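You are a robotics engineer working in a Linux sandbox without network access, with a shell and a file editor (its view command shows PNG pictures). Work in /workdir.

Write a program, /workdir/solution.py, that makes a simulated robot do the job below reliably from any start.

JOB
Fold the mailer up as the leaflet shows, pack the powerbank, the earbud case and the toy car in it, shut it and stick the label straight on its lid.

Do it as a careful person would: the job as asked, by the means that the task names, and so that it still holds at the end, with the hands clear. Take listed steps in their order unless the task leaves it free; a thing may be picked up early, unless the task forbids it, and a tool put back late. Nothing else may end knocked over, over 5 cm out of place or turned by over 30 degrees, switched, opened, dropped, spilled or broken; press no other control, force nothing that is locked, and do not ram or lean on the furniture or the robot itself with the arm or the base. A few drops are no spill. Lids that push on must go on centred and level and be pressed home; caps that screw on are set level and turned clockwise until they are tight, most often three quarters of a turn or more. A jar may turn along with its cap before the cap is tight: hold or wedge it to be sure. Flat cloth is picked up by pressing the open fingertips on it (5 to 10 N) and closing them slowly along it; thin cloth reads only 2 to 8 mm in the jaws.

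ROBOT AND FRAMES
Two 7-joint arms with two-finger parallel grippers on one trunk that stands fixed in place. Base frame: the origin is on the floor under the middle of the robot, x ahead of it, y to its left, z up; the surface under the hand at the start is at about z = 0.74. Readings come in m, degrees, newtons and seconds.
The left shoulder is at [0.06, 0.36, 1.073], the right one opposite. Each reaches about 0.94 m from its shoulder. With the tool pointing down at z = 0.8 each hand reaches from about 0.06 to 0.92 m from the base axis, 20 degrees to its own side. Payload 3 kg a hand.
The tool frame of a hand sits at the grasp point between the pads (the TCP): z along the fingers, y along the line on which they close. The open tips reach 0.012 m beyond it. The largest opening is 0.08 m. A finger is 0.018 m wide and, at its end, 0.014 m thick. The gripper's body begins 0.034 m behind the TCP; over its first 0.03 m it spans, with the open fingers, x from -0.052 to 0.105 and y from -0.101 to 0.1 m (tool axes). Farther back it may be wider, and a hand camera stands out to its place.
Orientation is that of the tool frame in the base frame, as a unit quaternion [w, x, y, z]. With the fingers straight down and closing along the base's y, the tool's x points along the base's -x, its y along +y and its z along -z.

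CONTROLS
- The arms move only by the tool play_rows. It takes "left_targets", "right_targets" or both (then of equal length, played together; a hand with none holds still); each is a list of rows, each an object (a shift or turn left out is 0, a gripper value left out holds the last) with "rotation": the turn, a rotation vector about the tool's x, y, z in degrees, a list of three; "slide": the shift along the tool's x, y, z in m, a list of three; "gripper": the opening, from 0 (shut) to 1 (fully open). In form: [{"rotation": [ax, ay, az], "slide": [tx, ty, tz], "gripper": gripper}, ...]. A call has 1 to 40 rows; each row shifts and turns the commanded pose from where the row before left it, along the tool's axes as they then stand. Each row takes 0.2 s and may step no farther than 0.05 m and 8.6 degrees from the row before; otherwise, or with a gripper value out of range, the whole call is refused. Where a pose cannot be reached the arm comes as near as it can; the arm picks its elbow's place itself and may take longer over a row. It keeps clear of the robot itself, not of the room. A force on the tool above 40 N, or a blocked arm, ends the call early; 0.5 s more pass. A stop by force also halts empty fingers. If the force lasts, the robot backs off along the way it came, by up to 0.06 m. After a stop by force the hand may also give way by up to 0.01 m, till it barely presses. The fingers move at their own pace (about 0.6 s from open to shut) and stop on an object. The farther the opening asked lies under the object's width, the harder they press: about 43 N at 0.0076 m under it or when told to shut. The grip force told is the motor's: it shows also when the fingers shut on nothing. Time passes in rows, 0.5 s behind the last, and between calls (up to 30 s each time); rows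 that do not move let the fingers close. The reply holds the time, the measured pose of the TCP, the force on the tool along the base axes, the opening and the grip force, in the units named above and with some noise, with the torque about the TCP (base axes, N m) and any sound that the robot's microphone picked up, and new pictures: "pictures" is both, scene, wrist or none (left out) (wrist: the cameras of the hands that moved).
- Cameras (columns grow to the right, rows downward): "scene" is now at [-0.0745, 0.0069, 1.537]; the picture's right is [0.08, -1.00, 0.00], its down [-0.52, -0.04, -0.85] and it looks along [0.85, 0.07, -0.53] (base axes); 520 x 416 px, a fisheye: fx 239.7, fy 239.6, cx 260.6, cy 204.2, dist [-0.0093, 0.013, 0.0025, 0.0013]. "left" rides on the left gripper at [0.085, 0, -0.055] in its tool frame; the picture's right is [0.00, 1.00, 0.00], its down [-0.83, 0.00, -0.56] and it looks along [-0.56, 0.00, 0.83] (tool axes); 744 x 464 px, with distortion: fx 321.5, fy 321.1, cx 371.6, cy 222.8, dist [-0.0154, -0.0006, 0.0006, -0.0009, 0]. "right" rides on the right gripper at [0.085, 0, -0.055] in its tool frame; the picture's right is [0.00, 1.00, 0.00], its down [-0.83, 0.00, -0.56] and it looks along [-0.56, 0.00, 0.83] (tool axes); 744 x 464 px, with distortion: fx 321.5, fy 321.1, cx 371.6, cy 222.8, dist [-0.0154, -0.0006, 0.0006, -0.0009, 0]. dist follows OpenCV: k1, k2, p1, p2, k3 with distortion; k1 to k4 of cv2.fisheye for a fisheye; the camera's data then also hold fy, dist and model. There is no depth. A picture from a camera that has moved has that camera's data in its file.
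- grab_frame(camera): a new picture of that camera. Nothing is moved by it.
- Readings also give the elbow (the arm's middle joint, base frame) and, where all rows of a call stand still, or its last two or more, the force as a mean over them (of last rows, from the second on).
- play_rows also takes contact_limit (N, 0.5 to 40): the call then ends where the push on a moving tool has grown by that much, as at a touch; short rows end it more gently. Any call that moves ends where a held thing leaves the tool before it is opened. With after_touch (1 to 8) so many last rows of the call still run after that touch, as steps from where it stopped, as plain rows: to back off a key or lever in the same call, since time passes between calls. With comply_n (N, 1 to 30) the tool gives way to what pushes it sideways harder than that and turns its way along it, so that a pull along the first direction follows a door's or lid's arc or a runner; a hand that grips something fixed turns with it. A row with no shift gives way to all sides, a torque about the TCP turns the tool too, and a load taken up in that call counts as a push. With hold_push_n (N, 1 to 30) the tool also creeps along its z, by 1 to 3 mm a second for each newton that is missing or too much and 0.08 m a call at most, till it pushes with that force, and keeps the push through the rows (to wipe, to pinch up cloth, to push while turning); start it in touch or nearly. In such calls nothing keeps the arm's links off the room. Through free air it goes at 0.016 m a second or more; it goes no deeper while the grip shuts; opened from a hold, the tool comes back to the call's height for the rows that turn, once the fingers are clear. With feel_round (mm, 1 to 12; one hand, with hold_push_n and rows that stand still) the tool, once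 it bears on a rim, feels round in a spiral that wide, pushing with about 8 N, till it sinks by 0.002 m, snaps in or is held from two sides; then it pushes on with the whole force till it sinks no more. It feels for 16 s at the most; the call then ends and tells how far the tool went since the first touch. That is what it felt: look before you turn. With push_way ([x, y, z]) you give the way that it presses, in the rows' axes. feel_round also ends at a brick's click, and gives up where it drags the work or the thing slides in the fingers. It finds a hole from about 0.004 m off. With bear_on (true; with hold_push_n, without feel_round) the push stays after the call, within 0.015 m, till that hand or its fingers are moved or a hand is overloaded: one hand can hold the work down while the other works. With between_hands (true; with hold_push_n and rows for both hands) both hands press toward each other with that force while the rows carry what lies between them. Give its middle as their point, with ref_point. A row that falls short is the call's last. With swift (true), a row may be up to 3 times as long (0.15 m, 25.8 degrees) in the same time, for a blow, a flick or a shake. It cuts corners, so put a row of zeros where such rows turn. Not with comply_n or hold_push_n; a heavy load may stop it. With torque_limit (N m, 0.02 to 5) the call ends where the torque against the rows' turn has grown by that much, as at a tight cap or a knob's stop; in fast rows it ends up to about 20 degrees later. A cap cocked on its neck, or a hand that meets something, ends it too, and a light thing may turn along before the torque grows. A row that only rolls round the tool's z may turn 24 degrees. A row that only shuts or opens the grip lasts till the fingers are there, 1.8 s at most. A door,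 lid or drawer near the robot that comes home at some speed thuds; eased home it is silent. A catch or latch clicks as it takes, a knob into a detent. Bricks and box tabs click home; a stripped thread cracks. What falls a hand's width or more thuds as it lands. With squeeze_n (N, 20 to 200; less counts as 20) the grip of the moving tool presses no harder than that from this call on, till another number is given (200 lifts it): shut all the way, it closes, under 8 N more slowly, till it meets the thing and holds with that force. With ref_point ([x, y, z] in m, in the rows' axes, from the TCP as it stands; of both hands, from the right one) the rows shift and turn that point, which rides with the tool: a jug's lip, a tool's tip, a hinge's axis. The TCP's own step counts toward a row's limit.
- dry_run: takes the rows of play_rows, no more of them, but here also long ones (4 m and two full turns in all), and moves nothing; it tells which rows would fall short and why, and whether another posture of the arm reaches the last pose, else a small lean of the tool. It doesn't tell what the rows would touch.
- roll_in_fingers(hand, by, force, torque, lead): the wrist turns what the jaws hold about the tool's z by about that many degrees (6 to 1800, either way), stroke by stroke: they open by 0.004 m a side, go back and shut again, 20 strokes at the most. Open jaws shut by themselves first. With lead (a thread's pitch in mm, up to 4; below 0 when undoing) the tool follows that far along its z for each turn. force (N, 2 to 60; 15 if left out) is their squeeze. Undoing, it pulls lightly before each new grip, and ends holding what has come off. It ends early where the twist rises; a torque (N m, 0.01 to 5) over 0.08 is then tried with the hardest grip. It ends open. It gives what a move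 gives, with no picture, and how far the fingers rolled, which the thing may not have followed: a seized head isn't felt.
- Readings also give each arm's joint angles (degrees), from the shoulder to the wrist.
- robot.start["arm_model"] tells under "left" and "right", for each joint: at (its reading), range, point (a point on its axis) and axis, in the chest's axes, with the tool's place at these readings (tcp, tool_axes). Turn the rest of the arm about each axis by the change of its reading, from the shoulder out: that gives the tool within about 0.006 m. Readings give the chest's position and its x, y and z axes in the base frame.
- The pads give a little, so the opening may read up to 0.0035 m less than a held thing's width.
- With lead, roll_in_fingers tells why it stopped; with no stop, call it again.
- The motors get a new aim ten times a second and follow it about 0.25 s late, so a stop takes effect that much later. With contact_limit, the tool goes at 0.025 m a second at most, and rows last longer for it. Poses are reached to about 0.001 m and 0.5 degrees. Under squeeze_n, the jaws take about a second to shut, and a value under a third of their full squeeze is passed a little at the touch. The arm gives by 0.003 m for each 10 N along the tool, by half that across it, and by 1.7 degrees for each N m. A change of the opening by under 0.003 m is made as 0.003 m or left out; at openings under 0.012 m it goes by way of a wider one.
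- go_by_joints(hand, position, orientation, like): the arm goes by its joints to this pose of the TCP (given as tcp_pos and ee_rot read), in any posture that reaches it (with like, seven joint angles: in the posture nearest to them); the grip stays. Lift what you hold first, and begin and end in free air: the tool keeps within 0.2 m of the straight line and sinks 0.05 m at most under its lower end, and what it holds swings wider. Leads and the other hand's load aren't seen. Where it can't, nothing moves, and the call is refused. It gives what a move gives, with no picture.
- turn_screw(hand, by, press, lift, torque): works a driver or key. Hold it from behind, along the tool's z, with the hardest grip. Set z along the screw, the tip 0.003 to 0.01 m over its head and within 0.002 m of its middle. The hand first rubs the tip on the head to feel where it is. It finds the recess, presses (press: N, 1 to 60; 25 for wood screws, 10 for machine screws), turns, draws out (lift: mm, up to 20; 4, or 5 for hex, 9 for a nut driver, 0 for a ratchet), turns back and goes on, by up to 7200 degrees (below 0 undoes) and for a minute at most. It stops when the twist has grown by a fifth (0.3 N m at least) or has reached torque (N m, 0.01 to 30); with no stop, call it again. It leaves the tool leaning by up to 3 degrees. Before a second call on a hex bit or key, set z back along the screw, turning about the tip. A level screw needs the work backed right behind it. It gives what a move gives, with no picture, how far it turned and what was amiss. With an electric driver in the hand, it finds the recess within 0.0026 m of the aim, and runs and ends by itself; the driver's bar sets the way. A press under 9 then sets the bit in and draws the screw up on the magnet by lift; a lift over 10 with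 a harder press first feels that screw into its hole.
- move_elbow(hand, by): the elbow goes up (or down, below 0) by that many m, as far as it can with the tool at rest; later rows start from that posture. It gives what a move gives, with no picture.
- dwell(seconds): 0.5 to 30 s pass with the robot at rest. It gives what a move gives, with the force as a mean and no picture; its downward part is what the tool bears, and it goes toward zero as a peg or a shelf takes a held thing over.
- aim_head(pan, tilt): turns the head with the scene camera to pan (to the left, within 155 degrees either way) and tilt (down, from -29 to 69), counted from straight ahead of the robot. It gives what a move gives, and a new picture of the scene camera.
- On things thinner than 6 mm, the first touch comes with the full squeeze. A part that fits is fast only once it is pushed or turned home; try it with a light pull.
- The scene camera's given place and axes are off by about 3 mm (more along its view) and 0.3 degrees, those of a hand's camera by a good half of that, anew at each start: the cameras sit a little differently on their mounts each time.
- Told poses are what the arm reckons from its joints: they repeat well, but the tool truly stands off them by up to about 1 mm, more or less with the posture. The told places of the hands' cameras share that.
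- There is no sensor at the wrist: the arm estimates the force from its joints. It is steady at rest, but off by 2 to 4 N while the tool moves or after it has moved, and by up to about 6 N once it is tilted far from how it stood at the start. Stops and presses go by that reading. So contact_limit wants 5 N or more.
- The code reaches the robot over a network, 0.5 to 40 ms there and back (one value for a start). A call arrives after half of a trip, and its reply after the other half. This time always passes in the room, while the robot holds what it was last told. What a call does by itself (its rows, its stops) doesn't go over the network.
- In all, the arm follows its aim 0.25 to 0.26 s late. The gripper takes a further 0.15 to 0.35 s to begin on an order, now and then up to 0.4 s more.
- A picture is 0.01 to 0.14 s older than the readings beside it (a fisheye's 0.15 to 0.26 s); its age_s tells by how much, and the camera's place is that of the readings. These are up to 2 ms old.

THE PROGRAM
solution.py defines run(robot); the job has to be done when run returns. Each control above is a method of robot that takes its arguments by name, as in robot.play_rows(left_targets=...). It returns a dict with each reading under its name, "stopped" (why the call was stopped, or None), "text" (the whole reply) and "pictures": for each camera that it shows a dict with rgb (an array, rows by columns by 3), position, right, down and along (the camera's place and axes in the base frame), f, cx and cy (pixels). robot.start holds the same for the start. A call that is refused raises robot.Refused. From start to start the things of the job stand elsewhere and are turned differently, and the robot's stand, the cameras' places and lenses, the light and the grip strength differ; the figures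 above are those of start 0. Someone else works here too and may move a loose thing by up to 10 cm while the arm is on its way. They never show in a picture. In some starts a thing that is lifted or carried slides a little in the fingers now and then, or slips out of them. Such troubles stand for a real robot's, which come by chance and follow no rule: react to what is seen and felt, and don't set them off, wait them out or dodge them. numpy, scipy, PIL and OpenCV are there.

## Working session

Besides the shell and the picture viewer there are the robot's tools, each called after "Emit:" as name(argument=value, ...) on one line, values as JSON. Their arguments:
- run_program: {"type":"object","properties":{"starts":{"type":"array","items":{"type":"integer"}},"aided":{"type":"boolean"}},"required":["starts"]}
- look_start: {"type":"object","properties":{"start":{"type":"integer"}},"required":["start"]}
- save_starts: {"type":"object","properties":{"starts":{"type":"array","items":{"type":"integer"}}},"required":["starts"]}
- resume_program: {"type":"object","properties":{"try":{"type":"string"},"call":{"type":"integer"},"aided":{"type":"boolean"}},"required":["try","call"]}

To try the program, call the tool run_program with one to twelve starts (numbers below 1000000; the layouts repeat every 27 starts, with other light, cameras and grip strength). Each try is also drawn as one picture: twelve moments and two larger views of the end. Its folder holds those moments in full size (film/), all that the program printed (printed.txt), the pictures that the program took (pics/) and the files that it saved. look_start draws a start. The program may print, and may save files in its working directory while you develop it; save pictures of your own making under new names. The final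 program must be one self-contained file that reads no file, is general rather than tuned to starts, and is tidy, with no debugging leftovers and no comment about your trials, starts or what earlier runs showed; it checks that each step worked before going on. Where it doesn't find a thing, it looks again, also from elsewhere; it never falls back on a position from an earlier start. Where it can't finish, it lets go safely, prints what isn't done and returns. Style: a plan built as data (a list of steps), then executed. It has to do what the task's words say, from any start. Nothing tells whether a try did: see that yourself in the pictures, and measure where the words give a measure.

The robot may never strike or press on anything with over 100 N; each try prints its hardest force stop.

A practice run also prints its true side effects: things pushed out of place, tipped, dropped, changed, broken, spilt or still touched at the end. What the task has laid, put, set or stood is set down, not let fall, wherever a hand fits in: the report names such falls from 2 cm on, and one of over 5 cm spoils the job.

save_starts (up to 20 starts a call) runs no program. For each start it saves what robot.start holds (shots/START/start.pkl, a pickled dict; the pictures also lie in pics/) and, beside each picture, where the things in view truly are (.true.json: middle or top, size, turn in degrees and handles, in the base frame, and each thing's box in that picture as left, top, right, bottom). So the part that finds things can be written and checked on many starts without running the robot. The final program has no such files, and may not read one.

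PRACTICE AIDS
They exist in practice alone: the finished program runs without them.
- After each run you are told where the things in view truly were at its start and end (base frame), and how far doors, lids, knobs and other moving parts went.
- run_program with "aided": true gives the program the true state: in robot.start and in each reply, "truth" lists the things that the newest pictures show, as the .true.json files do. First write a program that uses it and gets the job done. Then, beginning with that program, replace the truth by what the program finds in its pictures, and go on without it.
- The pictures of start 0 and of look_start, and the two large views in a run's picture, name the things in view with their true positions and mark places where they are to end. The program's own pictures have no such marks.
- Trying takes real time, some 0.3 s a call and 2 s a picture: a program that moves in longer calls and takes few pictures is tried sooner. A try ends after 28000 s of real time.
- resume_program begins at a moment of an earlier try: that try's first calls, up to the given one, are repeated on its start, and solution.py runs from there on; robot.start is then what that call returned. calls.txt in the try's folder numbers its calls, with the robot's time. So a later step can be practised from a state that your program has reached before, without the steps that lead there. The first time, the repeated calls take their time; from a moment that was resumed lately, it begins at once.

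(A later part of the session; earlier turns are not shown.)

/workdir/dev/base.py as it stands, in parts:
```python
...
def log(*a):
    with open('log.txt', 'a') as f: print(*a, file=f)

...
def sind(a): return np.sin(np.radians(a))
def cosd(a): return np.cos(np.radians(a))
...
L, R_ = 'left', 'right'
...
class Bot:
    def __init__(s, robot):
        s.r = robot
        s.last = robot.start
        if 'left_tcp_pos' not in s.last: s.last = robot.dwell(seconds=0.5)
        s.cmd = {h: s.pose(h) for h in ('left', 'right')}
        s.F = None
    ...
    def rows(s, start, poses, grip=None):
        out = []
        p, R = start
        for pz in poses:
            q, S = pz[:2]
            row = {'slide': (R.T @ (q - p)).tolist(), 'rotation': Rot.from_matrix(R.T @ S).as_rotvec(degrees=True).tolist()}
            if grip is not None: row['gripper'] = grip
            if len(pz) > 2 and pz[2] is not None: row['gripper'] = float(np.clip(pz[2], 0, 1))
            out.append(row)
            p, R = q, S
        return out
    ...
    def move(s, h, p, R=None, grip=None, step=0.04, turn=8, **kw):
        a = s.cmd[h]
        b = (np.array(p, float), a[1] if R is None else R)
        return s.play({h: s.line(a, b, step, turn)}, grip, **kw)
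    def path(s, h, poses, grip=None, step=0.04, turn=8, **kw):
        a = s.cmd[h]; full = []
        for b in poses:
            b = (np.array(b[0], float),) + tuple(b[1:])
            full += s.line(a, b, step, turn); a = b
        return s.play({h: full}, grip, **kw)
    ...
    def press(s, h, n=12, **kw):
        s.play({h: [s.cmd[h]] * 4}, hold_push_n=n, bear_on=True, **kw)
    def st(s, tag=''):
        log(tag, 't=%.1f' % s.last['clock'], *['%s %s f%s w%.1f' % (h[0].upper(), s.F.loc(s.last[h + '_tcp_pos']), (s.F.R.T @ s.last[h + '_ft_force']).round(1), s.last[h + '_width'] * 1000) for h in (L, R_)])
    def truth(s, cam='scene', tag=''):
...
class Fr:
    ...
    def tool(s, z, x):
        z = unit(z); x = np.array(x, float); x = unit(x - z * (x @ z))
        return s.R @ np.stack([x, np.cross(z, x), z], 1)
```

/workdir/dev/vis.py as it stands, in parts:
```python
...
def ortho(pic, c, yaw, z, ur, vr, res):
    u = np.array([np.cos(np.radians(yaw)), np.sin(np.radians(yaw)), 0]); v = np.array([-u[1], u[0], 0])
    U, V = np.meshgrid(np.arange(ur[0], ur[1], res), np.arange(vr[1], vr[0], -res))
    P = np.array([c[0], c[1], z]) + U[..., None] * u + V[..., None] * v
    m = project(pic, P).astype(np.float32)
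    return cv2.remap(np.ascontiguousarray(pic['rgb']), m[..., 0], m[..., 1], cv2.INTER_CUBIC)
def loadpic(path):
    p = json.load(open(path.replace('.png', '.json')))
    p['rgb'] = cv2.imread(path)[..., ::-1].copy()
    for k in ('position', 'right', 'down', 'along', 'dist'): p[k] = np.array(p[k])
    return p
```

```bash
cd /workdir && cat > dev/mock.py <<'E'
"""My own rough model of the job, built from measurements; only for designing motions."""
import numpy as np, mujoco, cv2, copy, pickle
from scipy.spatial.transform import Rotation as Rot
from scipy.spatial import ConvexHull
TZ = 0.74
def prism(poly, z0=-1.4, z1=1.4): return [(x, y, z) for x, y in poly for z in (z0, z1)]
def rect(a, b, c, d): return [(a, c), (b, c), (b, d), (a, d)]
def box(x0, x1, y0, y1, z0, z1): return prism(rect(x0, x1, y0, y1), z0, z1)
def cyl(r, z0, z1, x=0, y=0): return prism([(x + r * np.cos(a), y + r * np.sin(a)) for a in np.arange(12) * np.pi / 6], z0, z1)
WING = [(0, 4), (14, 8), (27, 14), (38, 23), (47, 34), (52, 44), (54, 53), (54, 90), (0, 108)]
def panels():
    P = [('base', None, (0, 0), None, [rect(-94.5, 94.5, -59, 59)] + [r for s in (1, -1) for r in (rect(s * 99.5, s * 103, -59, 59), rect(s * 94.5, s * 99.5, -18, 18), rect(s * 94.5, s * 99.5, 44, 59), rect(s * 94.5, s * 99.5, -44, -59))], 0)]
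    for n, t in (('front', -1), ('back', 1)):
        P.append((n + ' wall', 'base', (0, 59 * t), (t, 0, 0), [rect(-100, 100, 0, 63 * t)], 200))
        for m, s in (('right', 1), ('left', -1)):
            P.append((f'{m} {n} ear', n + ' wall', (100 * s, 0), (0, -s, 0), [[(s * a, t * b) for a, b in [(0, 3), (55, 3), (55, 44.5), (30, 57.5), (0, 60)]]], 57))
    P.append(('lid', 'back wall', (0, 63), (1, 0, 0), [rect(-92, 92, 0, 114.5)], 184))
    P.append(('tuck flap', 'lid', (0, 114.5), (1, 0, 0), [[(-87, 0), (87, 0), (87, 37), (81, 51), (67, 57), (-67, 57), (-81, 51), (-87, 37)]], 174))
    for m, s in (('right', 1), ('left', -1)):
        P.append((m + ' lid wing', 'lid', (92 * s, 0), (0, -s, 0), [[(s * a, b) for a, b in WING]], 104))
        P.append((m + ' outer wall', 'base', (103 * s, 0), (0, -s, 0), [rect(0, 63 * s, -60.5, 60.5)], 121))
        P.append((m + ' wall top', m + ' outer wall', (63 * s, 0), (0, -s, 0), [rect(0, 7 * s, -56, 56)], 118))
        P.append((m + ' inner wall', m + ' wall top', (7 * s, 0), (0, -s, 0), [[(0, -56), (61 * s, -53), (61 * s, 53), (0, 56)]], 112))
    return P
HAND = {'body': [(x * a, y * b, z) for a, b, z in ((20, 100, -34), (31, 101, -75), (31, 95, -100)) for x in (1, -1) for y in (1, -1)],
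        'block': box(-52, -28, -16, 16, -80, -45), 'cam': box(70, 110, -22, 22, -90, -48), 'mount': box(25, 80, -20, 20, -105, -80),
        'link7': cyl(45, -260, -100), 'bump': box(-25, 25, -85, 0, -150, -115)}
TIP = [(x * a, y, z) for a, y, z in ((9, 0, -5.5), (9, 0, 10), (7.5, 0, 12), (7, 13, 12), (8.5, 13, 10), (9, 14, -5.5)) for x in (1, -1)]
FING = [(x * a, y, z) for a, y, z in ((9, 2, -5.5), (9, 14, -5.5), (10, 24, -22), (10, 26, -34), (10, 2, -34)) for x in (1, -1)]
f3 = lambda v: ' '.join('%.6g' % x for x in np.ravel(v))
def wq(R): x, y, z, w = Rot.from_matrix(R).as_quat(); return np.array([w, x, y, z])
def qm(q): return Rot.from_quat([q[1], q[2], q[3], q[0]]).as_matrix()

class Mock:
    class Refused(Exception): pass
    def __init__(s, pose=(0.47, 0.0, -90), my=0.24 / 200, ty=13.6, keep=0.572, cap=65, mu_tip=1.0, mu_card=0.4, mu_table=0.45, items=(), latch=True):
        s.my, s.ty, s.keep, s.cap, s.use_latch = my, ty, keep, cap, latch
        meshes = []; s.shapes = {}
        def geom(name, pts, col, **a):
            pts = np.array(pts, float) / 1000; s.shapes[name] = (pts, col)
            meshes.append(f'<mesh name="{name}" vertex="{f3(pts)}"/>')
            lo, hi = pts.min(0), pts.max(0)
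            isbox = len(pts) == 8 and all(len(set(pts[:, k])) == 2 for k in range(3))
            shape = f'type="box" pos="{f3((lo + hi) / 2)}" size="{f3((hi - lo) / 2)}"' if isbox else f'type="mesh" mesh="{name}"'
            return f'<geom name="{name}" {shape} ' + ' '.join(f'{k}="{v}"' for k, v in a.items()) + '/>'
        s.P = P = panels()
        def body(n):
            _, par, o, ax, polys, _ = next(p for p in P if p[0] == n)
            x = f'<body name="{n}" pos="{f3([pose[0], pose[1], TZ + .0014])}" euler="0 0 {pose[2]}"><freejoint/>' if par is None else \
                f'<body name="{n}" pos="{f3([o[0] / 1000, o[1] / 1000, 0])}"><joint name="{n}" axis="{f3(ax)}" damping="0.004" armature="2e-5" range="-100 178" frictionloss="0.002"/>'
            col = (150, 170, 40) if 'ear' in n else (170, 130, 60) if 'wing' in n or 'flap' in n else (110, 170, 90) if 'inner' in n else (150, 140, 30)
            for i, p in enumerate(polys): x += geom(f'{n}#{i}', prism(p), col, density=170, friction=mu_card)
            return x + ''.join(body(p[0]) for p in P if p[1] == n) + '</body>'
        world = body('base'); acts = eqs = ''
        for n, c, yaw, size in items:
            a, b, h = np.array(size) / 2
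            world += f'<body name="{n}" pos="{f3([c[0], c[1], TZ + h / 1000])}" euler="0 0 {yaw}"><freejoint/>' + geom(n + '#', box(-a, a, -b, b, -h, h), (120, 120, 240), mass=0.06, friction=.5) + '</body>'
        for h, y in (('left', .36), ('right', -.36)):
            at = f'pos="0.5 {y} 1.05" quat="0 0 1 0"'; H = h[0].upper(); col = (235, 235, 235) if h == 'left' else (190, 215, 245)
            world += f'<body name="{h}m" mocap="true" {at}><site name="{h}m"/></body><body name="{h}" {at} gravcomp="1"><joint name="{h}" type="free"/><site name="{h}"/><inertial pos="0 0 0" mass="2" diaginertia=".01 .01 .01"/>'
            for n, pts in HAND.items(): world += geom(f'{H}.{n}', pts, col, friction=.4, mass=0)
            for k in (0, 1):
                world += f'<body name="{h}f{k}" euler="0 0 {180 * k}" gravcomp="1"><joint name="{h}f{k}" type="slide" axis="0 1 0" range="0 0.04" damping="100" armature="1"/>' + \
                    geom(f'{H}.tip{k}', TIP, (60, 60, 60), friction=mu_tip, mass=.01, condim=4) + geom(f'{H}.fing{k}', FING, col, friction=.5, mass=.01) + '</body>'
            world += '</body>'
            for g, kp in zip(np.eye(6), (6667, 6667, 3333, 34, 34, 34)): acts += f'<position site="{h}" refsite="{h}m" gear="{f3(g)}" kp="{kp}"/>'
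            acts += f'<position name="{h}g" joint="{h}f0" kp="22000" forcerange="-86 86"/>'
            eqs += f'<joint joint1="{h}f0" joint2="{h}f1" solref="0.004 1"/>'
        for m, sg in (('right', 1), ('left', -1)):
            eqs += f'<connect name="{m}latch" body1="{m} inner wall" body2="base" anchor="{sg * 0.063} 0 0" active="false" solref="0.01 1"/>'
        table = geom('table', box(330, 1100, -700, 700, 700, 740), (150, 185, 210), friction=mu_table)
        xml = f'''<mujoco><option timestep="0.001" integrator="implicitfast" cone="elliptic" impratio="10"/><default><geom solref="0.003 1" solimp="0.98 0.999 0.0005"/></default>
        <asset>{''.join(meshes)}</asset><worldbody>{table}{world}</worldbody><equality>{eqs}</equality><actuator>{acts}</actuator>
        <contact><exclude body1="leftf0" body2="leftf1"/><exclude body1="rightf0" body2="rightf1"/></contact></mujoco>'''
        s.m = m = mujoco.MjModel.from_xml_string(xml); s.d = d = mujoco.MjData(m)
        s.cmd, s.g, s.gnow, s.bear = {}, {}, {}, {}
        for h in ('left', 'right'):
            a = m.joint(h).dofadr[0]; m.dof_damping[a:a + 3] = 150; m.dof_damping[a + 3:a + 6] = 1
            for k in (0, 1): d.joint(f'{h}f{k}').qpos = .04
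            s.g[h] = s.gnow[h] = .04; d.actuator(h + 'g').ctrl = .04
            i = m.body(h + 'm').mocapid[0]; s.cmd[h] = (d.mocap_pos[i].copy(), qm(d.mocap_quat[i]))
        s.H = [p[0] for p in P[1:]]; s.len = np.array([p[5] for p in P[1:]], float)
        s.jid = np.array([m.joint(n).id for n in s.H]); s.qa = m.jnt_qposadr[s.jid]
        s.rest = np.zeros(len(s.H)); s.peak = np.zeros(len(s.H))
        s.gname = [m.geom(i).name for i in range(m.ngeom)]
        s.bid = {h: m.body(h).id for h in ('left', 'right')}
        s.ghand = np.array([{'L.': 1, 'R.': 2}.get(n[:2], 0) for n in s.gname])
        s.film = []; s.notes = {}; s.tag = ''; s.sound = False; s.peakf = {}
        s.tick(); s.start = s.reply(); s.start['truth'] = s.truth()
    def angles(s): return dict(zip(s.H, np.degrees(s.d.qpos[s.qa])))
    def set_fold(s, **kw):
        for n, (ang, rest, peak) in kw.items():
            for i, k in enumerate(s.H):
                if n.replace('_', ' ') in k and (n != 'lid' or k == 'lid'): s.d.qpos[s.qa[i]] = np.radians(ang); s.rest[i] = rest; s.peak[i] = peak
    def tick(s):
        m, d = s.m, s.d
        q = np.degrees(d.qpos[s.qa]); s.peak = np.maximum(s.peak, np.abs(q))
        back = np.minimum(s.ty + (1 - s.keep) * np.maximum(s.peak - s.ty, 0), s.cap)
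        s.rest = np.clip(s.rest, q - back, q + back)
        m.qpos_spring[s.qa] = np.radians(s.rest); m.jnt_stiffness[s.jid] = s.my * s.len / np.radians(back)
        for k, h in enumerate(('left', 'right')):
            s.gnow[h] += np.clip(s.g[h] - s.gnow[h], -.00067, .00067); d.ctrl[7 * k + 6] = s.gnow[h] - (0.004 if s.gnow[h] <= 0 else 0)
        mujoco.mj_step(m, d, 10)
    def forces(s, note=False):
        F = np.zeros((3, 3)); f = np.zeros(6); d = s.d
        g = d.contact.geom; hh = s.ghand[g]
        for i in np.nonzero(hh.any(1))[0]:
            mujoco.mj_contactForce(s.m, d, i, f); w = f[:3] @ d.contact.frame[i].reshape(3, 3)
            F[hh[i, 0]] -= w; F[hh[i, 1]] += w
            if note and f[0] > 0.05:
                k = tuple(sorted(s.gname[j].split('#')[0].rstrip('01') for j in g[i])); s.notes[k] = max(s.notes.get(k, 0), f[0])
        return {'left': F[1], 'right': F[2]}
    def latches(s):
        for n, sg in (('right', 1), ('left', -1)):
            e = s.m.equality(n + 'latch').id
            if s.d.eq_active[e] or not s.use_latch: continue
            b, w = s.d.body('base'), s.d.body(n + ' inner wall')
            p = b.xmat.reshape(3, 3).T @ (w.xpos + w.xmat.reshape(3, 3) @ [sg * .063, 0, 0] - b.xpos)
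            if abs(p[0] - sg * .0965) < .002 and p[2] < .0015:
                s.m.eq_data[e, 3:6] = [sg * .096, 0, 0]; s.d.eq_active[e] = 1; s.sound = True
    def aim(s, h, p, R):
        i = 0 if h == 'left' else 1
        s.d.mocap_pos[i] = p; mujoco.mju_mat2Quat(s.d.mocap_quat[i], np.ascontiguousarray(R).ravel()); s.cmd[h] = (p, R)
    def pose(s, h): return s.d.xpos[s.bid[h]].copy(), s.d.xmat[s.bid[h]].reshape(3, 3).copy()
    def settle(s, t, push={}):
        for i in range(int(t * 100)): s.beat(push)
    def beat(s, push={}):
        s.tick(); n = int(round(s.d.time * 100))
        if n % 2 == 0 or not hasattr(s, 'F'): s.F = s.forces(n % 10 == 0); s.latches()
        if n % 20 == 0: s.film.append((s.d.time, s.tag, s.d.qpos.copy()))
        for h, (nn, way) in {**s.bear, **push}.items():
            p, R = s.cmd[h]; z = R @ way; s.aim(h, p + z * np.clip((nn + s.F[h] @ z) * 0.0015, -.016, .016) * .01, R)
        for h in s.F: s.peakf[h] = max(s.peakf.get(h, 0), np.linalg.norm(s.F[h]))
    def reply(s, stopped=None):
        r = {'stopped': stopped, 'text': (stopped or '') + ('\nsound: a click' if s.sound else ''), 'clock': s.d.time, 'pictures': {}}; F = s.forces(); s.sound = False
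        r['text'] = r['text'].strip() or 'clock'
        for h in ('left', 'right'):
            p, R = s.pose(h)
            r.update({h + '_tcp_pos': p.tolist(), h + '_ee_rot': wq(R).tolist(), h + '_ft_force': F[h].tolist(), h + '_width': 2 * s.d.joint(h + 'f0').qpos[0], h + '_grip_force': -s.d.actuator(h + 'g').force[0] / 2})
        return r
    def play_rows(s, left_targets=None, right_targets=None, contact_limit=None, hold_push_n=None, bear_on=False, squeeze_n=None, pictures=None, push_way=None):
        T = {h: t for h, t in (('left', left_targets), ('right', right_targets)) if t}
        n = len(next(iter(T.values()))); assert 1 <= n <= 40 and all(len(t) == n for t in T.values())
        for h, t in T.items():
            s.bear.pop(h, None)
            for r in t: assert np.linalg.norm(r.get('slide', 0)) <= .05 and np.linalg.norm(r.get('rotation', 0)) <= 8.6 and 0 <= r.get('gripper', 0) <= 1, r
            if squeeze_n: s.m.actuator(h + 'g').forcerange[0] = -2 * np.clip(squeeze_n, 20, 43)
        push = {h: (hold_push_n, np.array(push_way or [0, 0, 1.])) for h in T} if hold_push_n else {}
        F0 = s.forces(); stop = None
        for i in range(n):
            D = {h: (s.cmd[h][1] @ np.array(t[i].get('slide', [0, 0, 0]), float), np.radians(t[i].get('rotation', [0, 0, 0]))) for h, t in T.items()}
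            k = 20
            if contact_limit: k = max(k, int(max(np.linalg.norm(x[0]) for x in D.values()) / .025 * 100))
            for h, t in T.items():
                if 'gripper' in t[i]:
                    if np.linalg.norm(D[h][0]) < 1e-7 and np.linalg.norm(D[h][1]) < 1e-7: k = max(k, int(abs(t[i]['gripper'] * .04 - s.gnow[h]) / .00067) + 10)
                    s.g[h] = t[i]['gripper'] * .04
            dR = {h: Rot.from_rotvec(D[h][1] / k).as_matrix() for h in T}
            for j in range(k):
                for h in T: s.aim(h, s.cmd[h][0] + D[h][0] / k, s.cmd[h][1] @ dR[h])
                s.beat(push)
                for h in T:
                    if np.linalg.norm(s.F[h]) > 40: stop = f'stopped in row {i + 1} ({h} hand): force over 40 N'
                    elif contact_limit and np.linalg.norm(D[h][0]) > 1e-7 and -(s.F[h] - F0[h]) @ D[h][0] / np.linalg.norm(D[h][0]) > contact_limit: stop = f'stopped in row {i + 1} ({h} hand): the force on the tool changed by as much as was asked'
                if stop: break
            if stop: break
        if stop and '40 N' in stop:
            s.bear = {}
            for h in T: s.aim(h, *s.pose(h))
        s.settle(1.0 if push else 0.5, {} if stop else push)
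        if bear_on and not stop: s.bear.update(push)
        return s.reply(stop)
    def dwell(s, seconds): s.settle(seconds); return s.reply()
    def go_by_joints(s, hand, position, orientation, like=None):
        p, R = s.cmd[hand]; rv = Rot.from_matrix(R.T @ qm(orientation)).as_rotvec(); s.bear.pop(hand, None)
        for t in np.linspace(0, 1, 200): s.aim(hand, p + (np.array(position) - p) * t, R @ Rot.from_rotvec(rv * t).as_matrix()); s.beat()
        return s.dwell(.5)
    def truth(s):
        b = s.d.body('base'); R = b.xmat.reshape(3, 3)
        return [{'name': 'mailer', 'centre': b.xpos.round(4).tolist(), 'yaw': round(float(np.degrees(np.arctan2(R[1, 0], R[0, 0]))), 1), 'tilt': round(float(np.degrees(np.arccos(min(1, R[2, 2])))))}] + [{'name': 'mailer ' + n, 'now': round(float(a), 1)} for n, a in s.angles().items()]
    def grab_frame(s, camera): return {'truth': s.truth(), 'pictures': {}, 'text': '', 'stopped': None}
    def gap(s):
        """least distance between the two hands over the film since the last report"""
        d = mujoco.MjData(s.m); best = (1, '')
        for t, tag, q in s.film[getattr(s, 'seen', 0)::2]:
            d.qpos[:] = q; mujoco.mj_kinematics(s.m, d)
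            for i in np.nonzero(s.ghand == 1)[0]:
                for j in np.nonzero(s.ghand == 2)[0]:
                    if np.linalg.norm(d.geom_xpos[i] - d.geom_xpos[j]) < s.m.geom_rbound[i] + s.m.geom_rbound[j] + .06:
                        best = min(best, (mujoco.mj_geomDistance(s.m, d, i, j, .1, None), f'{s.gname[i]}-{s.gname[j]}@{t:.1f}'))
        s.seen = len(s.film); return '%.0f %s' % (best[0] * 1000, best[1])
    def report(s):
        x = ' '.join(f'{a}|{b}:{f:.1f}' for (a, b), f in s.notes.items()) + ' peak ' + str({h[0]: round(float(f)) for h, f in s.peakf.items()}) + ' gap ' + s.gap(); s.notes = {}; s.peakf = {}; return x
    def draw(s, q=None, az=-20, el=35, size=(400, 320), scale=900, at=None, hide=()):
        d = mujoco.MjData(s.m); d.qpos[:] = s.d.qpos if q is None else q; mujoco.mj_kinematics(s.m, d)
        a, e = np.radians([az, el]); fw = np.array([np.cos(a) * np.cos(e), np.sin(a) * np.cos(e), -np.sin(e)]); rt = np.array([np.sin(a), -np.cos(a), 0]); C = np.stack([rt, np.cross(fw, rt), fw])
        c = d.body('base').xpos + d.body('base').xmat.reshape(3, 3) @ (np.array(at if at is not None else [0, 30, 70]) / 1000)
        W, H = size; im = np.full((H, W, 3), 250, np.uint8); zb = np.full((H, W), 1e9, np.float32)
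        if not hasattr(s, 'faces'):
            s.faces = {}
            for n, (pts, col) in s.shapes.items():
                eq = np.unique(ConvexHull(pts).equations.round(6), axis=0); s.faces[n] = [(e[:3], pts[np.abs(pts @ e[:3] + e[3]) < 2e-5]) for e in eq]
        for n, (pts, col) in s.shapes.items():
            if any(k in n for k in hide): continue
            b = s.m.geom(n).bodyid[0]; R = C @ d.xmat[b].reshape(3, 3); o = C @ (d.xpos[b] - c)
            for nr, v in s.faces[n]:
                nr = R @ nr
                if nr[2] > -0.02: continue
                v = (v @ R.T + o) * scale + [W / 2, H / 2, 0]
                x0, y0 = np.maximum(v[:, :2].min(0).astype(int) - 1, 0); x1, y1 = np.minimum(v[:, :2].max(0).astype(int) + 2, (W, H))
                if x1 <= x0 or y1 <= y0: continue
                poly = cv2.convexHull(((v[:, :2] - [x0, y0]) * 16).astype(np.int32)); mk = np.zeros((y1 - y0, x1 - x0), np.uint8)
                cv2.fillConvexPoly(mk, poly, 1, 8, 4); cv2.polylines(mk, [poly], True, 2, 1, 8, 4)
                z = v[0, 2] - (nr[0] * (np.arange(x0, x1)[None] - v[0, 0]) + nr[1] * (np.arange(y0, y1)[:, None] - v[0, 1])) / nr[2]; z = np.clip(z, v[:, 2].min(), v[:, 2].max())
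                ok = (mk > 0) & (z < zb[y0:y1, x0:x1]); zb[y0:y1, x0:x1][ok] = z[ok]
                sh = np.array(col) * (0.6 + 0.4 * abs(nr @ [.35, .6, .72])); sub = im[y0:y1, x0:x1]; sub[ok] = sh; sub[ok & (mk == 2)] = sh * .5
        return im
    def strip(s, path, t0=0, t1=1e9, n=12, cols=4, views=({},), tag=None, **kw):
        F = [f for f in s.film if t0 <= f[0] <= t1 and (tag is None or tag in f[1])]; ims = []
        for i in np.linspace(0, len(F) - 1, n).astype(int):
            col = [s.draw(F[i][2], **{**kw, **v}) for v in views]; cv2.putText(col[0], '%.1f %s' % F[i][:2], (4, 14), 0, .45, (0, 0, 200), 1); ims.append(np.vstack(col))
        ims += [ims[0] * 0] * (-len(ims) % cols)
        cv2.imwrite(path, np.vstack([np.hstack(ims[i:i + cols]) for i in range(0, len(ims), cols)]))
    def save(s, path): pickle.dump(s, open(path, 'wb'))
def load(path): return pickle.load(open(path, 'rb'))
E
cat > dev/m1.py <<'E'
import sys,time; sys.path.insert(0,'dev')
from base import *
import base, mock
base.log=print
t=time.time()
r=mock.Mock(); b=Bot(r); F=b.F=Fr([0.47,0],-90)
b.move(L,F.p(-130,0,100),F.tool([0,0,-1],[-1,0,0]))
b.move(L,F.p(-130,0,19)); b.move(L,F.p(-130,0,10),step=.001,contact_limit=6); b.press(L,14); b.st()
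R=F.tool([0,0,-1],[0,-1,0]); P=lambda u,w:F.p(u+13,0,w+12)
b.move(R_,P(240,30),R,grip=0); b.move(R_,P(240,.5),step=.005); b.move(R_,P(231,.5),step=.001); b.st()
b.path(R_,[(P(103+128*cosd(a),.5+128*sind(a)),R) for a in range(1,15)],step=.001); b.st(); b.truth()
b.path(R_,[(P(103+120*cosd(a),.5+120*sind(a)),R) for a in range(20,70,5)],step=.004); b.st(); b.truth()
print(r.report(), time.time()-t)
r.strip('v/a.png',t0=5); print(time.time()-t)
E
python3 dev/m1.py
```

```text
  ! ['stopped in row 7 (left hand): the force on the tool changed by as much as was asked']
 t=7.7 L [-130.    -0.    14.8] f[-0.  0. 14.] w80.0 R [360.  30. 310.] f[0. 0. 0.] w80.0
 t=14.0 L [-130.5    0.    14.8] f[-3.6  0.  14. ] w80.0 R [245.5  -0.   12.6] f[10.  -0.   0.3] w-1.8
 t=23.4 L [-130.3    0.    14.8] f[-2.2  0.  14. ] w80.0 R [240.9  -0.   43.6] f[ 4.4 -0.   0.5] w-1.7
 t=23.4 {'right inner wall': 6.8, 'right outer wall': 6.7, 'right wall top': 6.8} [[0.47, 0.0008, 0.7414], -90.0, 0]
 t=30.1 L [-130.2    0.    14.8] f[-1.2  0.  14. ] w80.0 R [166.7  -0.  121.3] f[0. 0. 0.] w-1.6
 t=30.1 {'right inner wall': 10.2} [[0.47, 0.0008, 0.7414], -90.0, 0]
L.tip|left outer wall:2.3 R.tip|right inner wall:5.2 peak {'l': 16, 'r': 11} gap 1000  18.092726469039917
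18.332885265350342
```

View /workdir/v/a.png

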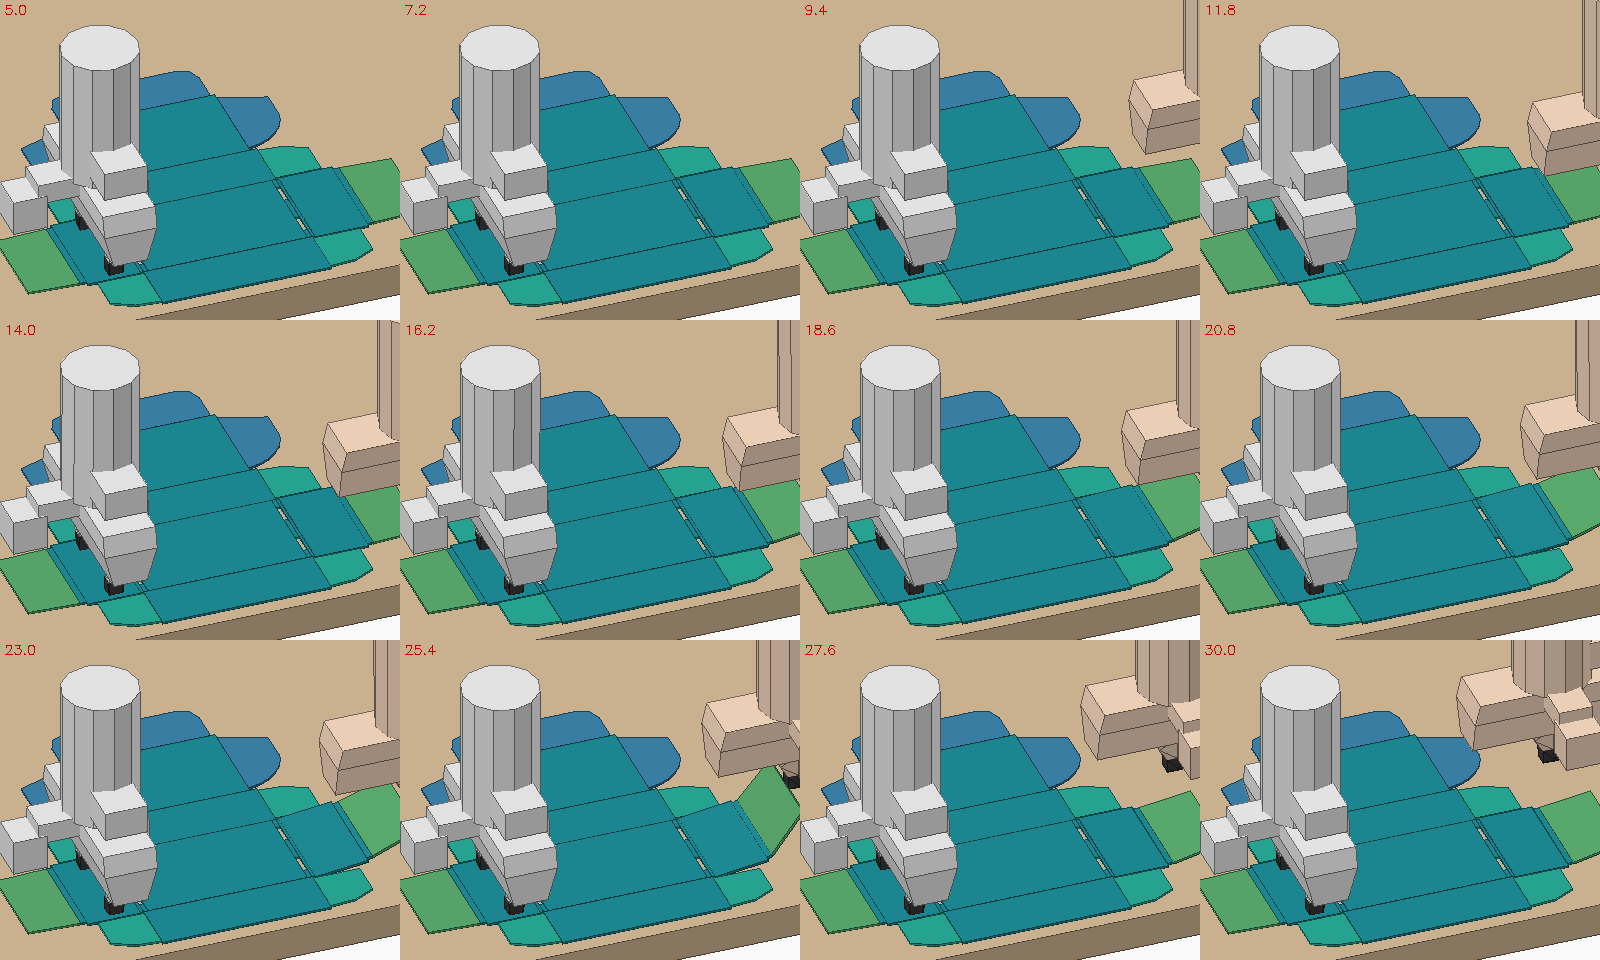

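```bash
cd /workdir && cat > dev/lay2.py <<'E'
import sys,glob; sys.path.insert(0,'dev')
from vis import *
for s in range(27):
    T={}
    for f in glob.glob(f'shots/{s}/pics/*.true.json'):
        for t in json.load(open(f))['things']: T[t['name']]=t
    p=loadpic(f'shots/{s}/pics/000_scene.png')
    im=ortho(p,[0,0],-90,0.74,(-0.4,0.4),(0.2,0.55),0.002).astype(float)
    g=np.median(np.log(im[...,1]+1),axis=1); d=g[:-3]-g[3:]; e=0.55-(np.argmax(d)+1.5)*0.002
    f=T.get('label feeder'); l=[t for n,t in T.items() if 'leaf' in n or 'card' in n or 'instr' in n]
    print(s,'edge %.3f'%e,'blank',T['mailer']['centre'][:2],T['mailer']['yaw'],'feeder',f and (round(f['centre'][0]-e,2),f['centre'][:2],f['yaw']),[(t['name'],t['centre'][:2],t['yaw']) for t in l])
print(T.keys())
E
python3 dev/lay2.py
```

```text
0 edge 0.363 blank [0.527, 0.054] -97.0 feeder (np.float64(0.26), [0.619, -0.271], -106.0) []
1 edge 0.315 blank [0.504, 0.02] -100.0 feeder None []
2 edge 0.417 blank [0.576, -0.048] -89.0 feeder (np.float64(0.34), [0.752, -0.387], -96.0) []
3 edge 0.367 blank [0.621, -0.031] -46.0 feeder (np.float64(0.29), [0.658, -0.377], -60.0) []
4 edge 0.309 blank [0.497, -0.129] -80.0 feeder (np.float64(0.4), [0.705, -0.461], -115.0) []
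5 edge 0.365 blank [0.626, -0.144] 2.0 feeder (np.float64(0.39), [0.753, -0.39], -118.0) []
6 edge 0.271 blank [0.398, 0.025] -104.0 feeder (np.float64(0.36), [0.635, -0.211], -106.0) []
7 edge 0.415 blank [0.67, -0.081] 112.0 feeder None []
8 edge 0.273 blank [0.499, -0.023] 45.0 feeder None []
9 edge 0.407 blank [0.609, 0.038] 22.0 feeder None []
10 edge 0.359 blank [0.504, 0.121] -104.0 feeder None []
11 edge 0.361 blank [0.513, -0.135] -108.0 feeder None []
12 edge 0.361 blank [0.566, 0.11] -120.0 feeder None []
13 edge 0.261 blank [0.369, -0.09] -94.0 feeder (np.float64(0.38), [0.646, -0.386], -122.0) [('leaflet', [0.898, -0.128], -96.0)]
14 edge 0.407 blank [0.555, -0.126] -93.0 feeder None []
15 edge 0.267 blank [0.479, -0.049] -102.0 feeder (np.float64(0.35), [0.613, -0.376], -81.0) []
16 edge 0.323 blank [0.605, 0.038] 176.0 feeder None []
17 edge 0.367 blank [0.547, 0.103] -93.0 feeder None []
18 edge 0.369 blank [0.597, -0.03] 87.0 feeder None []
19 edge 0.459 blank [0.572, -0.004] -86.0 feeder None []
20 edge 0.411 blank [0.537, 0.037] -107.0 feeder None []
21 edge 0.321 blank [0.516, -0.044] -103.0 feeder None []
22 edge 0.265 blank [0.574, -0.141] -164.0 feeder (np.float64(0.2), [0.46, -0.483], -127.0) []
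23 edge 0.365 blank [0.577, -0.032] -118.0 feeder (np.float64(0.41), [0.772, -0.331], -68.0) []
24 edge 0.315 blank [0.599, -0.005] 129.0 feeder (np.float64(0.25), [0.562, -0.321], -99.0) []
25 edge 0.321 blank [0.426, 0.036] -91.0 feeder (np.float64(0.28), [0.604, -0.24], -58.0) []
26 edge 0.269 blank [0.612, 0.125] -34.0 feeder (np.float64(0.31), [0.575, -0.234], -111.0) []
dict_keys(['mailer', 'powerbank', 'mailer inside', 'earbud case', 'toy car', 'label', 'mailer right front ear', 'mailer front wall', 'mailer right outer wall', 'mailer right wall top', 'mailer right inner wall', 'mailer right back ear', 'mailer left front ear', 'label feeder', 'mailer back wall', 'mailer left outer wall'])
```

```bash
cd /workdir
python3 - <<'E'
import sys,time; sys.path.insert(0,'dev')
import mock, mujoco
r=mock.Mock()
r.settle(1)
print(r.d.ncon, r.d.nefc, r.d.solver_niter[:3])
t=time.time(); mujoco.mj_step(r.m,r.d,1000); print(time.time()-t)
t=time.time(); r.settle(1); print(time.time()-t)
r.m.opt.cone=0
t=time.time(); mujoco.mj_step(r.m,r.d,1000); print(time.time()-t)
E
```

```text
100 318 [1 1 1]
0.1013796329498291
0.10916805267333984
0.14062952995300293
```

```bash
cd /workdir && python3 - <<'E'
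import re
s=open('dev/mock.py').read()
s=s.replace('timestep="0.001"','timestep="0.002" iterations="30" tolerance="1e-7"').replace('mj_step(m, d, 10)','mj_step(m, d, 5)').replace('solref="0.003 1"','solref="0.004 1"')
s=s.replace('range="0 0.04" damping="100"','range="0 0.04" solreflimit="0.004 1" solimplimit="0.99 0.999 0.001" damping="100"')
s=s.replace("items=(), latch=True):","items=(), latch=True, edge=0.09):").replace("box(330, 1100,","box((pose[0] - edge) * 1000, 1100,")
s=s.replace("    def report(s):",'''    def arms(s):
        import arm
        d = mujoco.MjData(s.m); out = {'lim': (999, ''), 'arm': (9, ''), 'err': (0, '')}
        if not hasattr(s, 'Q'): s.Q = {h: arm.HOME[h].copy() for h in s.bid}
        for t, tag, q in s.film[getattr(s, 'seen', 0)::2]:
            d.qpos[:] = q; mujoco.mj_kinematics(s.m, d); C = {}
            for h, b in s.bid.items():
                s.Q[h], e = arm.ik(h, d.xpos[b], d.xmat[b].reshape(3, 3), s.Q[h]); mg = arm.margin(s.Q[h])
                out['lim'] = min(out['lim'], (round(mg.min()), f'{h[0]}J{mg.argmin() + 1}={s.Q[h][mg.argmin()]:.0f}@{t:.1f}')); out['err'] = max(out['err'], (round(e * 1000), f'{h[0]}@{t:.1f}'))
                C[h] = arm.spheres(h, s.Q[h])
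            g, nm = arm.gap(C['left'], C['right']); out['arm'] = min(out['arm'], (round(float(g), 3), f'{nm}@{t:.1f}'))
        return str(out)
    def report(s):''').replace("+ ' gap ' + s.gap()","+ '\\n    ' + s.arms() + ' gap ' + s.gap()")
open('dev/mock.py','w').write(s)
E
cat > dev/arm.py <<'E'
import numpy as np, pickle
from scipy.spatial.transform import Rotation as Rot
AM = pickle.load(open('/workdir/shots/0/start.pkl', 'rb'))['arm_model']
CH = np.array([0, 0, 1.0728]); RANGE = np.array(AM['left']['range'])
M = {h: {k: np.array(v, float) for k, v in a.items()} for h, a in AM.items()}
HOME = {h: np.array([0, -15, 0, 130, 0, 65, 0.]) for h in M}
def rod(a, t):
    K = np.array([[0, -a[2], a[1]], [a[2], 0, -a[0]], [-a[1], a[0], 0]]); return np.eye(3) + np.sin(t) * K + (1 - np.cos(t)) * K @ K
def fk(h, q):
    m = M[h]; R = np.eye(3); t = CH.copy(); P = []; A = []
    for p, a, d in zip(m['point'], m['axis'], np.radians(q - m['at'])):
        P.append(R @ p + t); A.append(R @ a); S = rod(a / np.linalg.norm(a), d); t = t + R @ (p - S @ p); R = R @ S
    return R @ m['tcp'] + t, R @ m['tool_axes'].T, np.array(P), np.array(A)
def margin(q): return np.minimum(q - RANGE[:, 0], RANGE[:, 1] - q)
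def ik(h, p, R, q, n=30):
    q = q.copy()
    for i in range(n):
        a, S, P, A = fk(h, q); e = np.r_[p - a, Rot.from_matrix(R @ S.T).as_rotvec() * .2]
        if i > 1 and np.linalg.norm(e) < 3e-4: break
        J = np.vstack([np.cross(A, a - P).T, A.T * .2]); Ji = J.T @ np.linalg.inv(J @ J.T + 1e-4 * np.eye(6))
        mg = margin(q); z = np.sign(RANGE.mean(1) - q) * np.maximum(0, 25 - mg) * .004; z[2] -= np.radians(q[2]) * .03
        dq = Ji @ e + (z - Ji @ (J @ z)) * (i < 3); q = np.clip(q + np.degrees(dq) / max(1, np.abs(dq).max() / .3), RANGE[:, 0], RANGE[:, 1])
    return q, np.linalg.norm(e)
def spheres(h, q):
    p, R, P, A = fk(h, q); S = []
    def seg(n, a, b, r, k): S.extend((n, a + (b - a) * t, r) for t in np.linspace(0, 1, k))
    T = lambda *x: p + R @ np.array(x) / 1000
    seg('upper', P[1], P[3], .065, 5); seg('fore', P[3], P[4], .06, 8); seg('wrist', P[4] - A[5] * .06, P[4] + A[5] * .06, .055, 3)
    seg('l6', P[4], T(0, 0, -207), .05, 3); seg('l7', T(0, 0, -130), T(0, 0, -240), .047, 4)
    seg('body', T(0, -70, -66), T(0, 70, -66), .036, 7); seg('cam', T(88, 0, -69), T(60, 0, -90), .028, 2); seg('block', T(-34, 0, -62), T(-34, 0, -62), .022, 1); seg('bump', T(0, -58, -132), T(0, -58, -132), .03, 1)
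    return S
def gap(a, b):
    D = np.linalg.norm(np.array([x[1] for x in a])[:, None] - np.array([x[1] for x in b]), axis=2) - np.array([x[2] for x in a])[:, None] - np.array([x[2] for x in b])
    i, j = np.unravel_index(D.argmin(), D.shape); return D[i, j], a[i][0] + '-' + b[j][0]
E
cat > dev/k1.py <<'E'
import sys; sys.path.insert(0,'dev')
from base import *
import arm
def reach(h,p,R):
    q=arm.HOME[h]; p0,R0,_,_=arm.fk(h,q); rv=Rot.from_matrix(R0.T@R).as_rotvec()
    for t in np.linspace(0,1,30): q,e=arm.ik(h,p0+(p-p0)*t,R0@Rot.from_rotvec(rv*t).as_matrix(),q)
    P=arm.fk(h,q)[2]
    return q.round(),round(e*1000),'elbow',P[3].round(2),'wrist',P[4].round(2)
for x0 in (0.36,0.45,0.54):
  for y0 in (0,.1):
    F=Fr([x0,y0],-90); print(x0,y0)
    for n,p,z,x in (('B30',(140,0,20),[-.5,0,-.87],[-1,0,1]),('B45',(140,0,20),[-1,0,-1],[-1,0,1]),('B60 front',(120,-59,40),[-.87,0,-.5],[-1,0,1]),('B90',(120,60,135),[-1,0,0],[0,0,1]),
       ('front ear 60',(120,-30,40),[-.5*.7,-.87*.7,-.7],[0,0,1]),('back ear 60',(120,30,40),[-.5*.8,.87*.8,-.6],[0,0,1]),('wing 60',(120,30,135),[-.5,.87,0],[0,0,1])):
        print('  ',n,*reach(R_,F.p(*p),F.tool(z,x)))
E
python3 dev/k1.py
```

```text
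0.36 0
   B30 [ 21.  20.  14. 150. 107.  21.  17.] 0 elbow [ 0.22 -0.28  1.34] wrist [ 0.33 -0.17  0.98]
   B45 [ 15.  21.  10. 152. 108.  39.   8.] 0 elbow [ 0.24 -0.3   1.34] wrist [ 0.35 -0.22  0.97]
   B60 front [ 15.  20.   7. 161. 113.  58.  -1.] 0 elbow [ 0.23 -0.3   1.34] wrist [ 0.3  -0.26  0.96]
   B90 [  1.  24.   4. 147.  95.  87.   9.] 0 elbow [ 0.26 -0.35  1.33] wrist [ 0.41 -0.33  0.96]
   front ear 60 [ 16.  22.  11. 143.  43.  52.  19.] 0 elbow [ 0.24 -0.29  1.33] wrist [ 0.39 -0.19  0.99]
   back ear 60 [ 43.  18.  -5. 158. 164.  48.   1.] 94 elbow [ 0.19 -0.25  1.35] wrist [ 0.29 -0.18  0.97]
   wing 60 [-34.  35.  52. 170. 164.  96. -30.] 0 elbow [ 0.28 -0.43  1.3 ] wrist [ 0.23 -0.26  0.95]
0.36 0.1
   B30 [ 29.  26.  19. 140. 112.  14.  23.] 0 elbow [ 0.23 -0.24  1.32] wrist [ 0.33 -0.07  0.98]
   B45 [ 25.  25.  14. 143. 119.  33.  11.] 0 elbow [ 0.24 -0.25  1.32] wrist [ 0.34 -0.13  0.97]
   B60 front [ 26.  23.  13. 152. 128.  53.   1.] 0 elbow [ 0.23 -0.26  1.33] wrist [ 0.3  -0.16  0.96]
   B90 [ 11.  26.  10. 143. 109.  82.   9.] 0 elbow [ 0.27 -0.31  1.32] wrist [ 0.41 -0.23  0.96]
   front ear 60 [ 24.  28.  15. 134.  47.  50.  27.] 0 elbow [ 0.25 -0.25  1.32] wrist [ 0.39 -0.1   0.98]
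   back ear 60 [146.  89. -59. 141. 164.  31. 115.] 3 elbow [-0.16 -0.12  1.04] wrist [ 0.19 -0.04  0.87]
   wing 60 [-34.  63.  58. 160. 162.  94. -54.] 0 elbow [ 0.35 -0.47  1.18] wrist [ 0.25 -0.18  0.93]
0.45 0
   B30 [ 12.  26.  16. 140.  86.  20.  32.] 0 elbow [ 0.26 -0.29  1.32] wrist [ 0.4  -0.18  0.98]
   B45 [  9.  27.  11. 140.  94.  37.  19.] 0 elbow [ 0.27 -0.31  1.32] wrist [ 0.42 -0.23  0.97]
   B60 front [ 10.  24.   8. 149. 103.  55.   8.] 0 elbow [ 0.26 -0.31  1.33] wrist [ 0.38 -0.26  0.96]
   B90 [ -2.  31.   6. 132.  93.  86.  17.] 0 elbow [ 0.29 -0.36  1.3 ] wrist [ 0.48 -0.33  0.96]
   front ear 60 [ 13.  30.   9. 128.  35.  59.  23.] 0 elbow [ 0.28 -0.3   1.31] wrist [ 0.48 -0.2   0.98]
   back ear 60 [ 55.  26. -22. 143. 164.  40.  12.] 51 elbow [ 0.2  -0.21  1.32] wrist [ 0.37 -0.16  0.97]
   wing 60 [-24.  29.  43. 158. 164.  85. -19.] 13 elbow [ 0.27 -0.39  1.32] wrist [ 0.31 -0.25  0.96]
0.45 0.1
   B30 [ 19.  31.  21. 132.  86.  13.  42.] 0 elbow [ 0.27 -0.26  1.3 ] wrist [ 0.39 -0.09  0.97]
   B45 [ 17.  31.  16. 132. 102.  31.  22.] 0 elbow [ 0.27 -0.27  1.3 ] wrist [ 0.42 -0.13  0.96]
   B60 front [ 19.  28.  13. 141. 115.  49.   9.] 0 elbow [ 0.26 -0.27  1.32] wrist [ 0.38 -0.16  0.96]
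   B90 [  7.  33.  11. 128. 103.  79.  17.] 0 elbow [ 0.3  -0.32  1.29] wrist [ 0.48 -0.23  0.96]
   front ear 60 [ 20.  35.  12. 120.  38.  57.  31.] 0 elbow [ 0.29 -0.26  1.29] wrist [ 0.48 -0.11  0.98]
   back ear 60 [121.  76. -61. 132. 164.  33.  89.] 11 elbow [-0.04 -0.05  1.11] wrist [ 0.29 -0.03  0.91]
   wing 60 [-35.  59.  59. 148. 164.  81. -47.] 0 elbow [ 0.34 -0.47  1.2 ] wrist [ 0.33 -0.18  0.93]
0.54 0
   B30 [  9.  32.  14. 128.  66.  23.  48.] 0 elbow [ 0.29 -0.3   1.3 ] wrist [ 0.47 -0.19  0.97]
   B45 [  5.  34.  11. 126.  81.  38.  30.] 0 elbow [ 0.3  -0.32  1.29] wrist [ 0.5  -0.23  0.96]
   B60 front [  5.  30.   9. 135.  93.  53.  17.] 0 elbow [ 0.29 -0.33  1.3 ] wrist [ 0.46 -0.26  0.96]
   B90 [ -4.  40.   8. 115.  90.  84.  25.] 0 elbow [ 0.32 -0.37  1.26] wrist [ 0.56 -0.33  0.95]
   front ear 60 [ 11.  39.   8. 110.  29.  67.  27.] 0 elbow [ 0.32 -0.3   1.27] wrist [ 0.57 -0.2   0.98]
   back ear 60 [ 40.  32. -14. 128. 164.  33.  14.] 20 elbow [ 0.25 -0.22  1.3 ] wrist [ 0.46 -0.16  0.97]
   wing 60 [ -6.  28.  25. 144. 164.  78.  -9.] 14 elbow [ 0.28 -0.35  1.32] wrist [ 0.4  -0.23  0.96]
0.54 0.1
   B30 [ 16.  37.  17. 121.  63.  18.  59.] 0 elbow [ 0.3  -0.27  1.28] wrist [ 0.46 -0.1   0.96]
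   B45 [ 13.  38.  16. 120.  85.  31.  35.] 0 elbow [ 0.31 -0.28  1.27] wrist [ 0.49 -0.14  0.96]
   B60 front [ 14.  34.  14. 128. 103.  47.  19.] 0 elbow [ 0.29 -0.28  1.29] wrist [ 0.45 -0.16  0.96]
   B90 [  4.  42.  12. 112.  98.  77.  25.] 0 elbow [ 0.33 -0.32  1.25] wrist [ 0.56 -0.23  0.95]
   front ear 60 [ 17.  44.  10. 101.  32.  66.  35.] 0 elbow [ 0.32 -0.26  1.24] wrist [ 0.57 -0.11  0.98]
   back ear 60 [ 90.  56. -50. 118. 164.  29.  57.] 12 elbow [ 0.12 -0.07  1.2 ] wrist [ 0.41 -0.02  0.94]
   wing 60 [-30.  55.  56. 135. 164.  71. -40.] 5 elbow [ 0.34 -0.44  1.22] wrist [ 0.42 -0.17  0.94]
```

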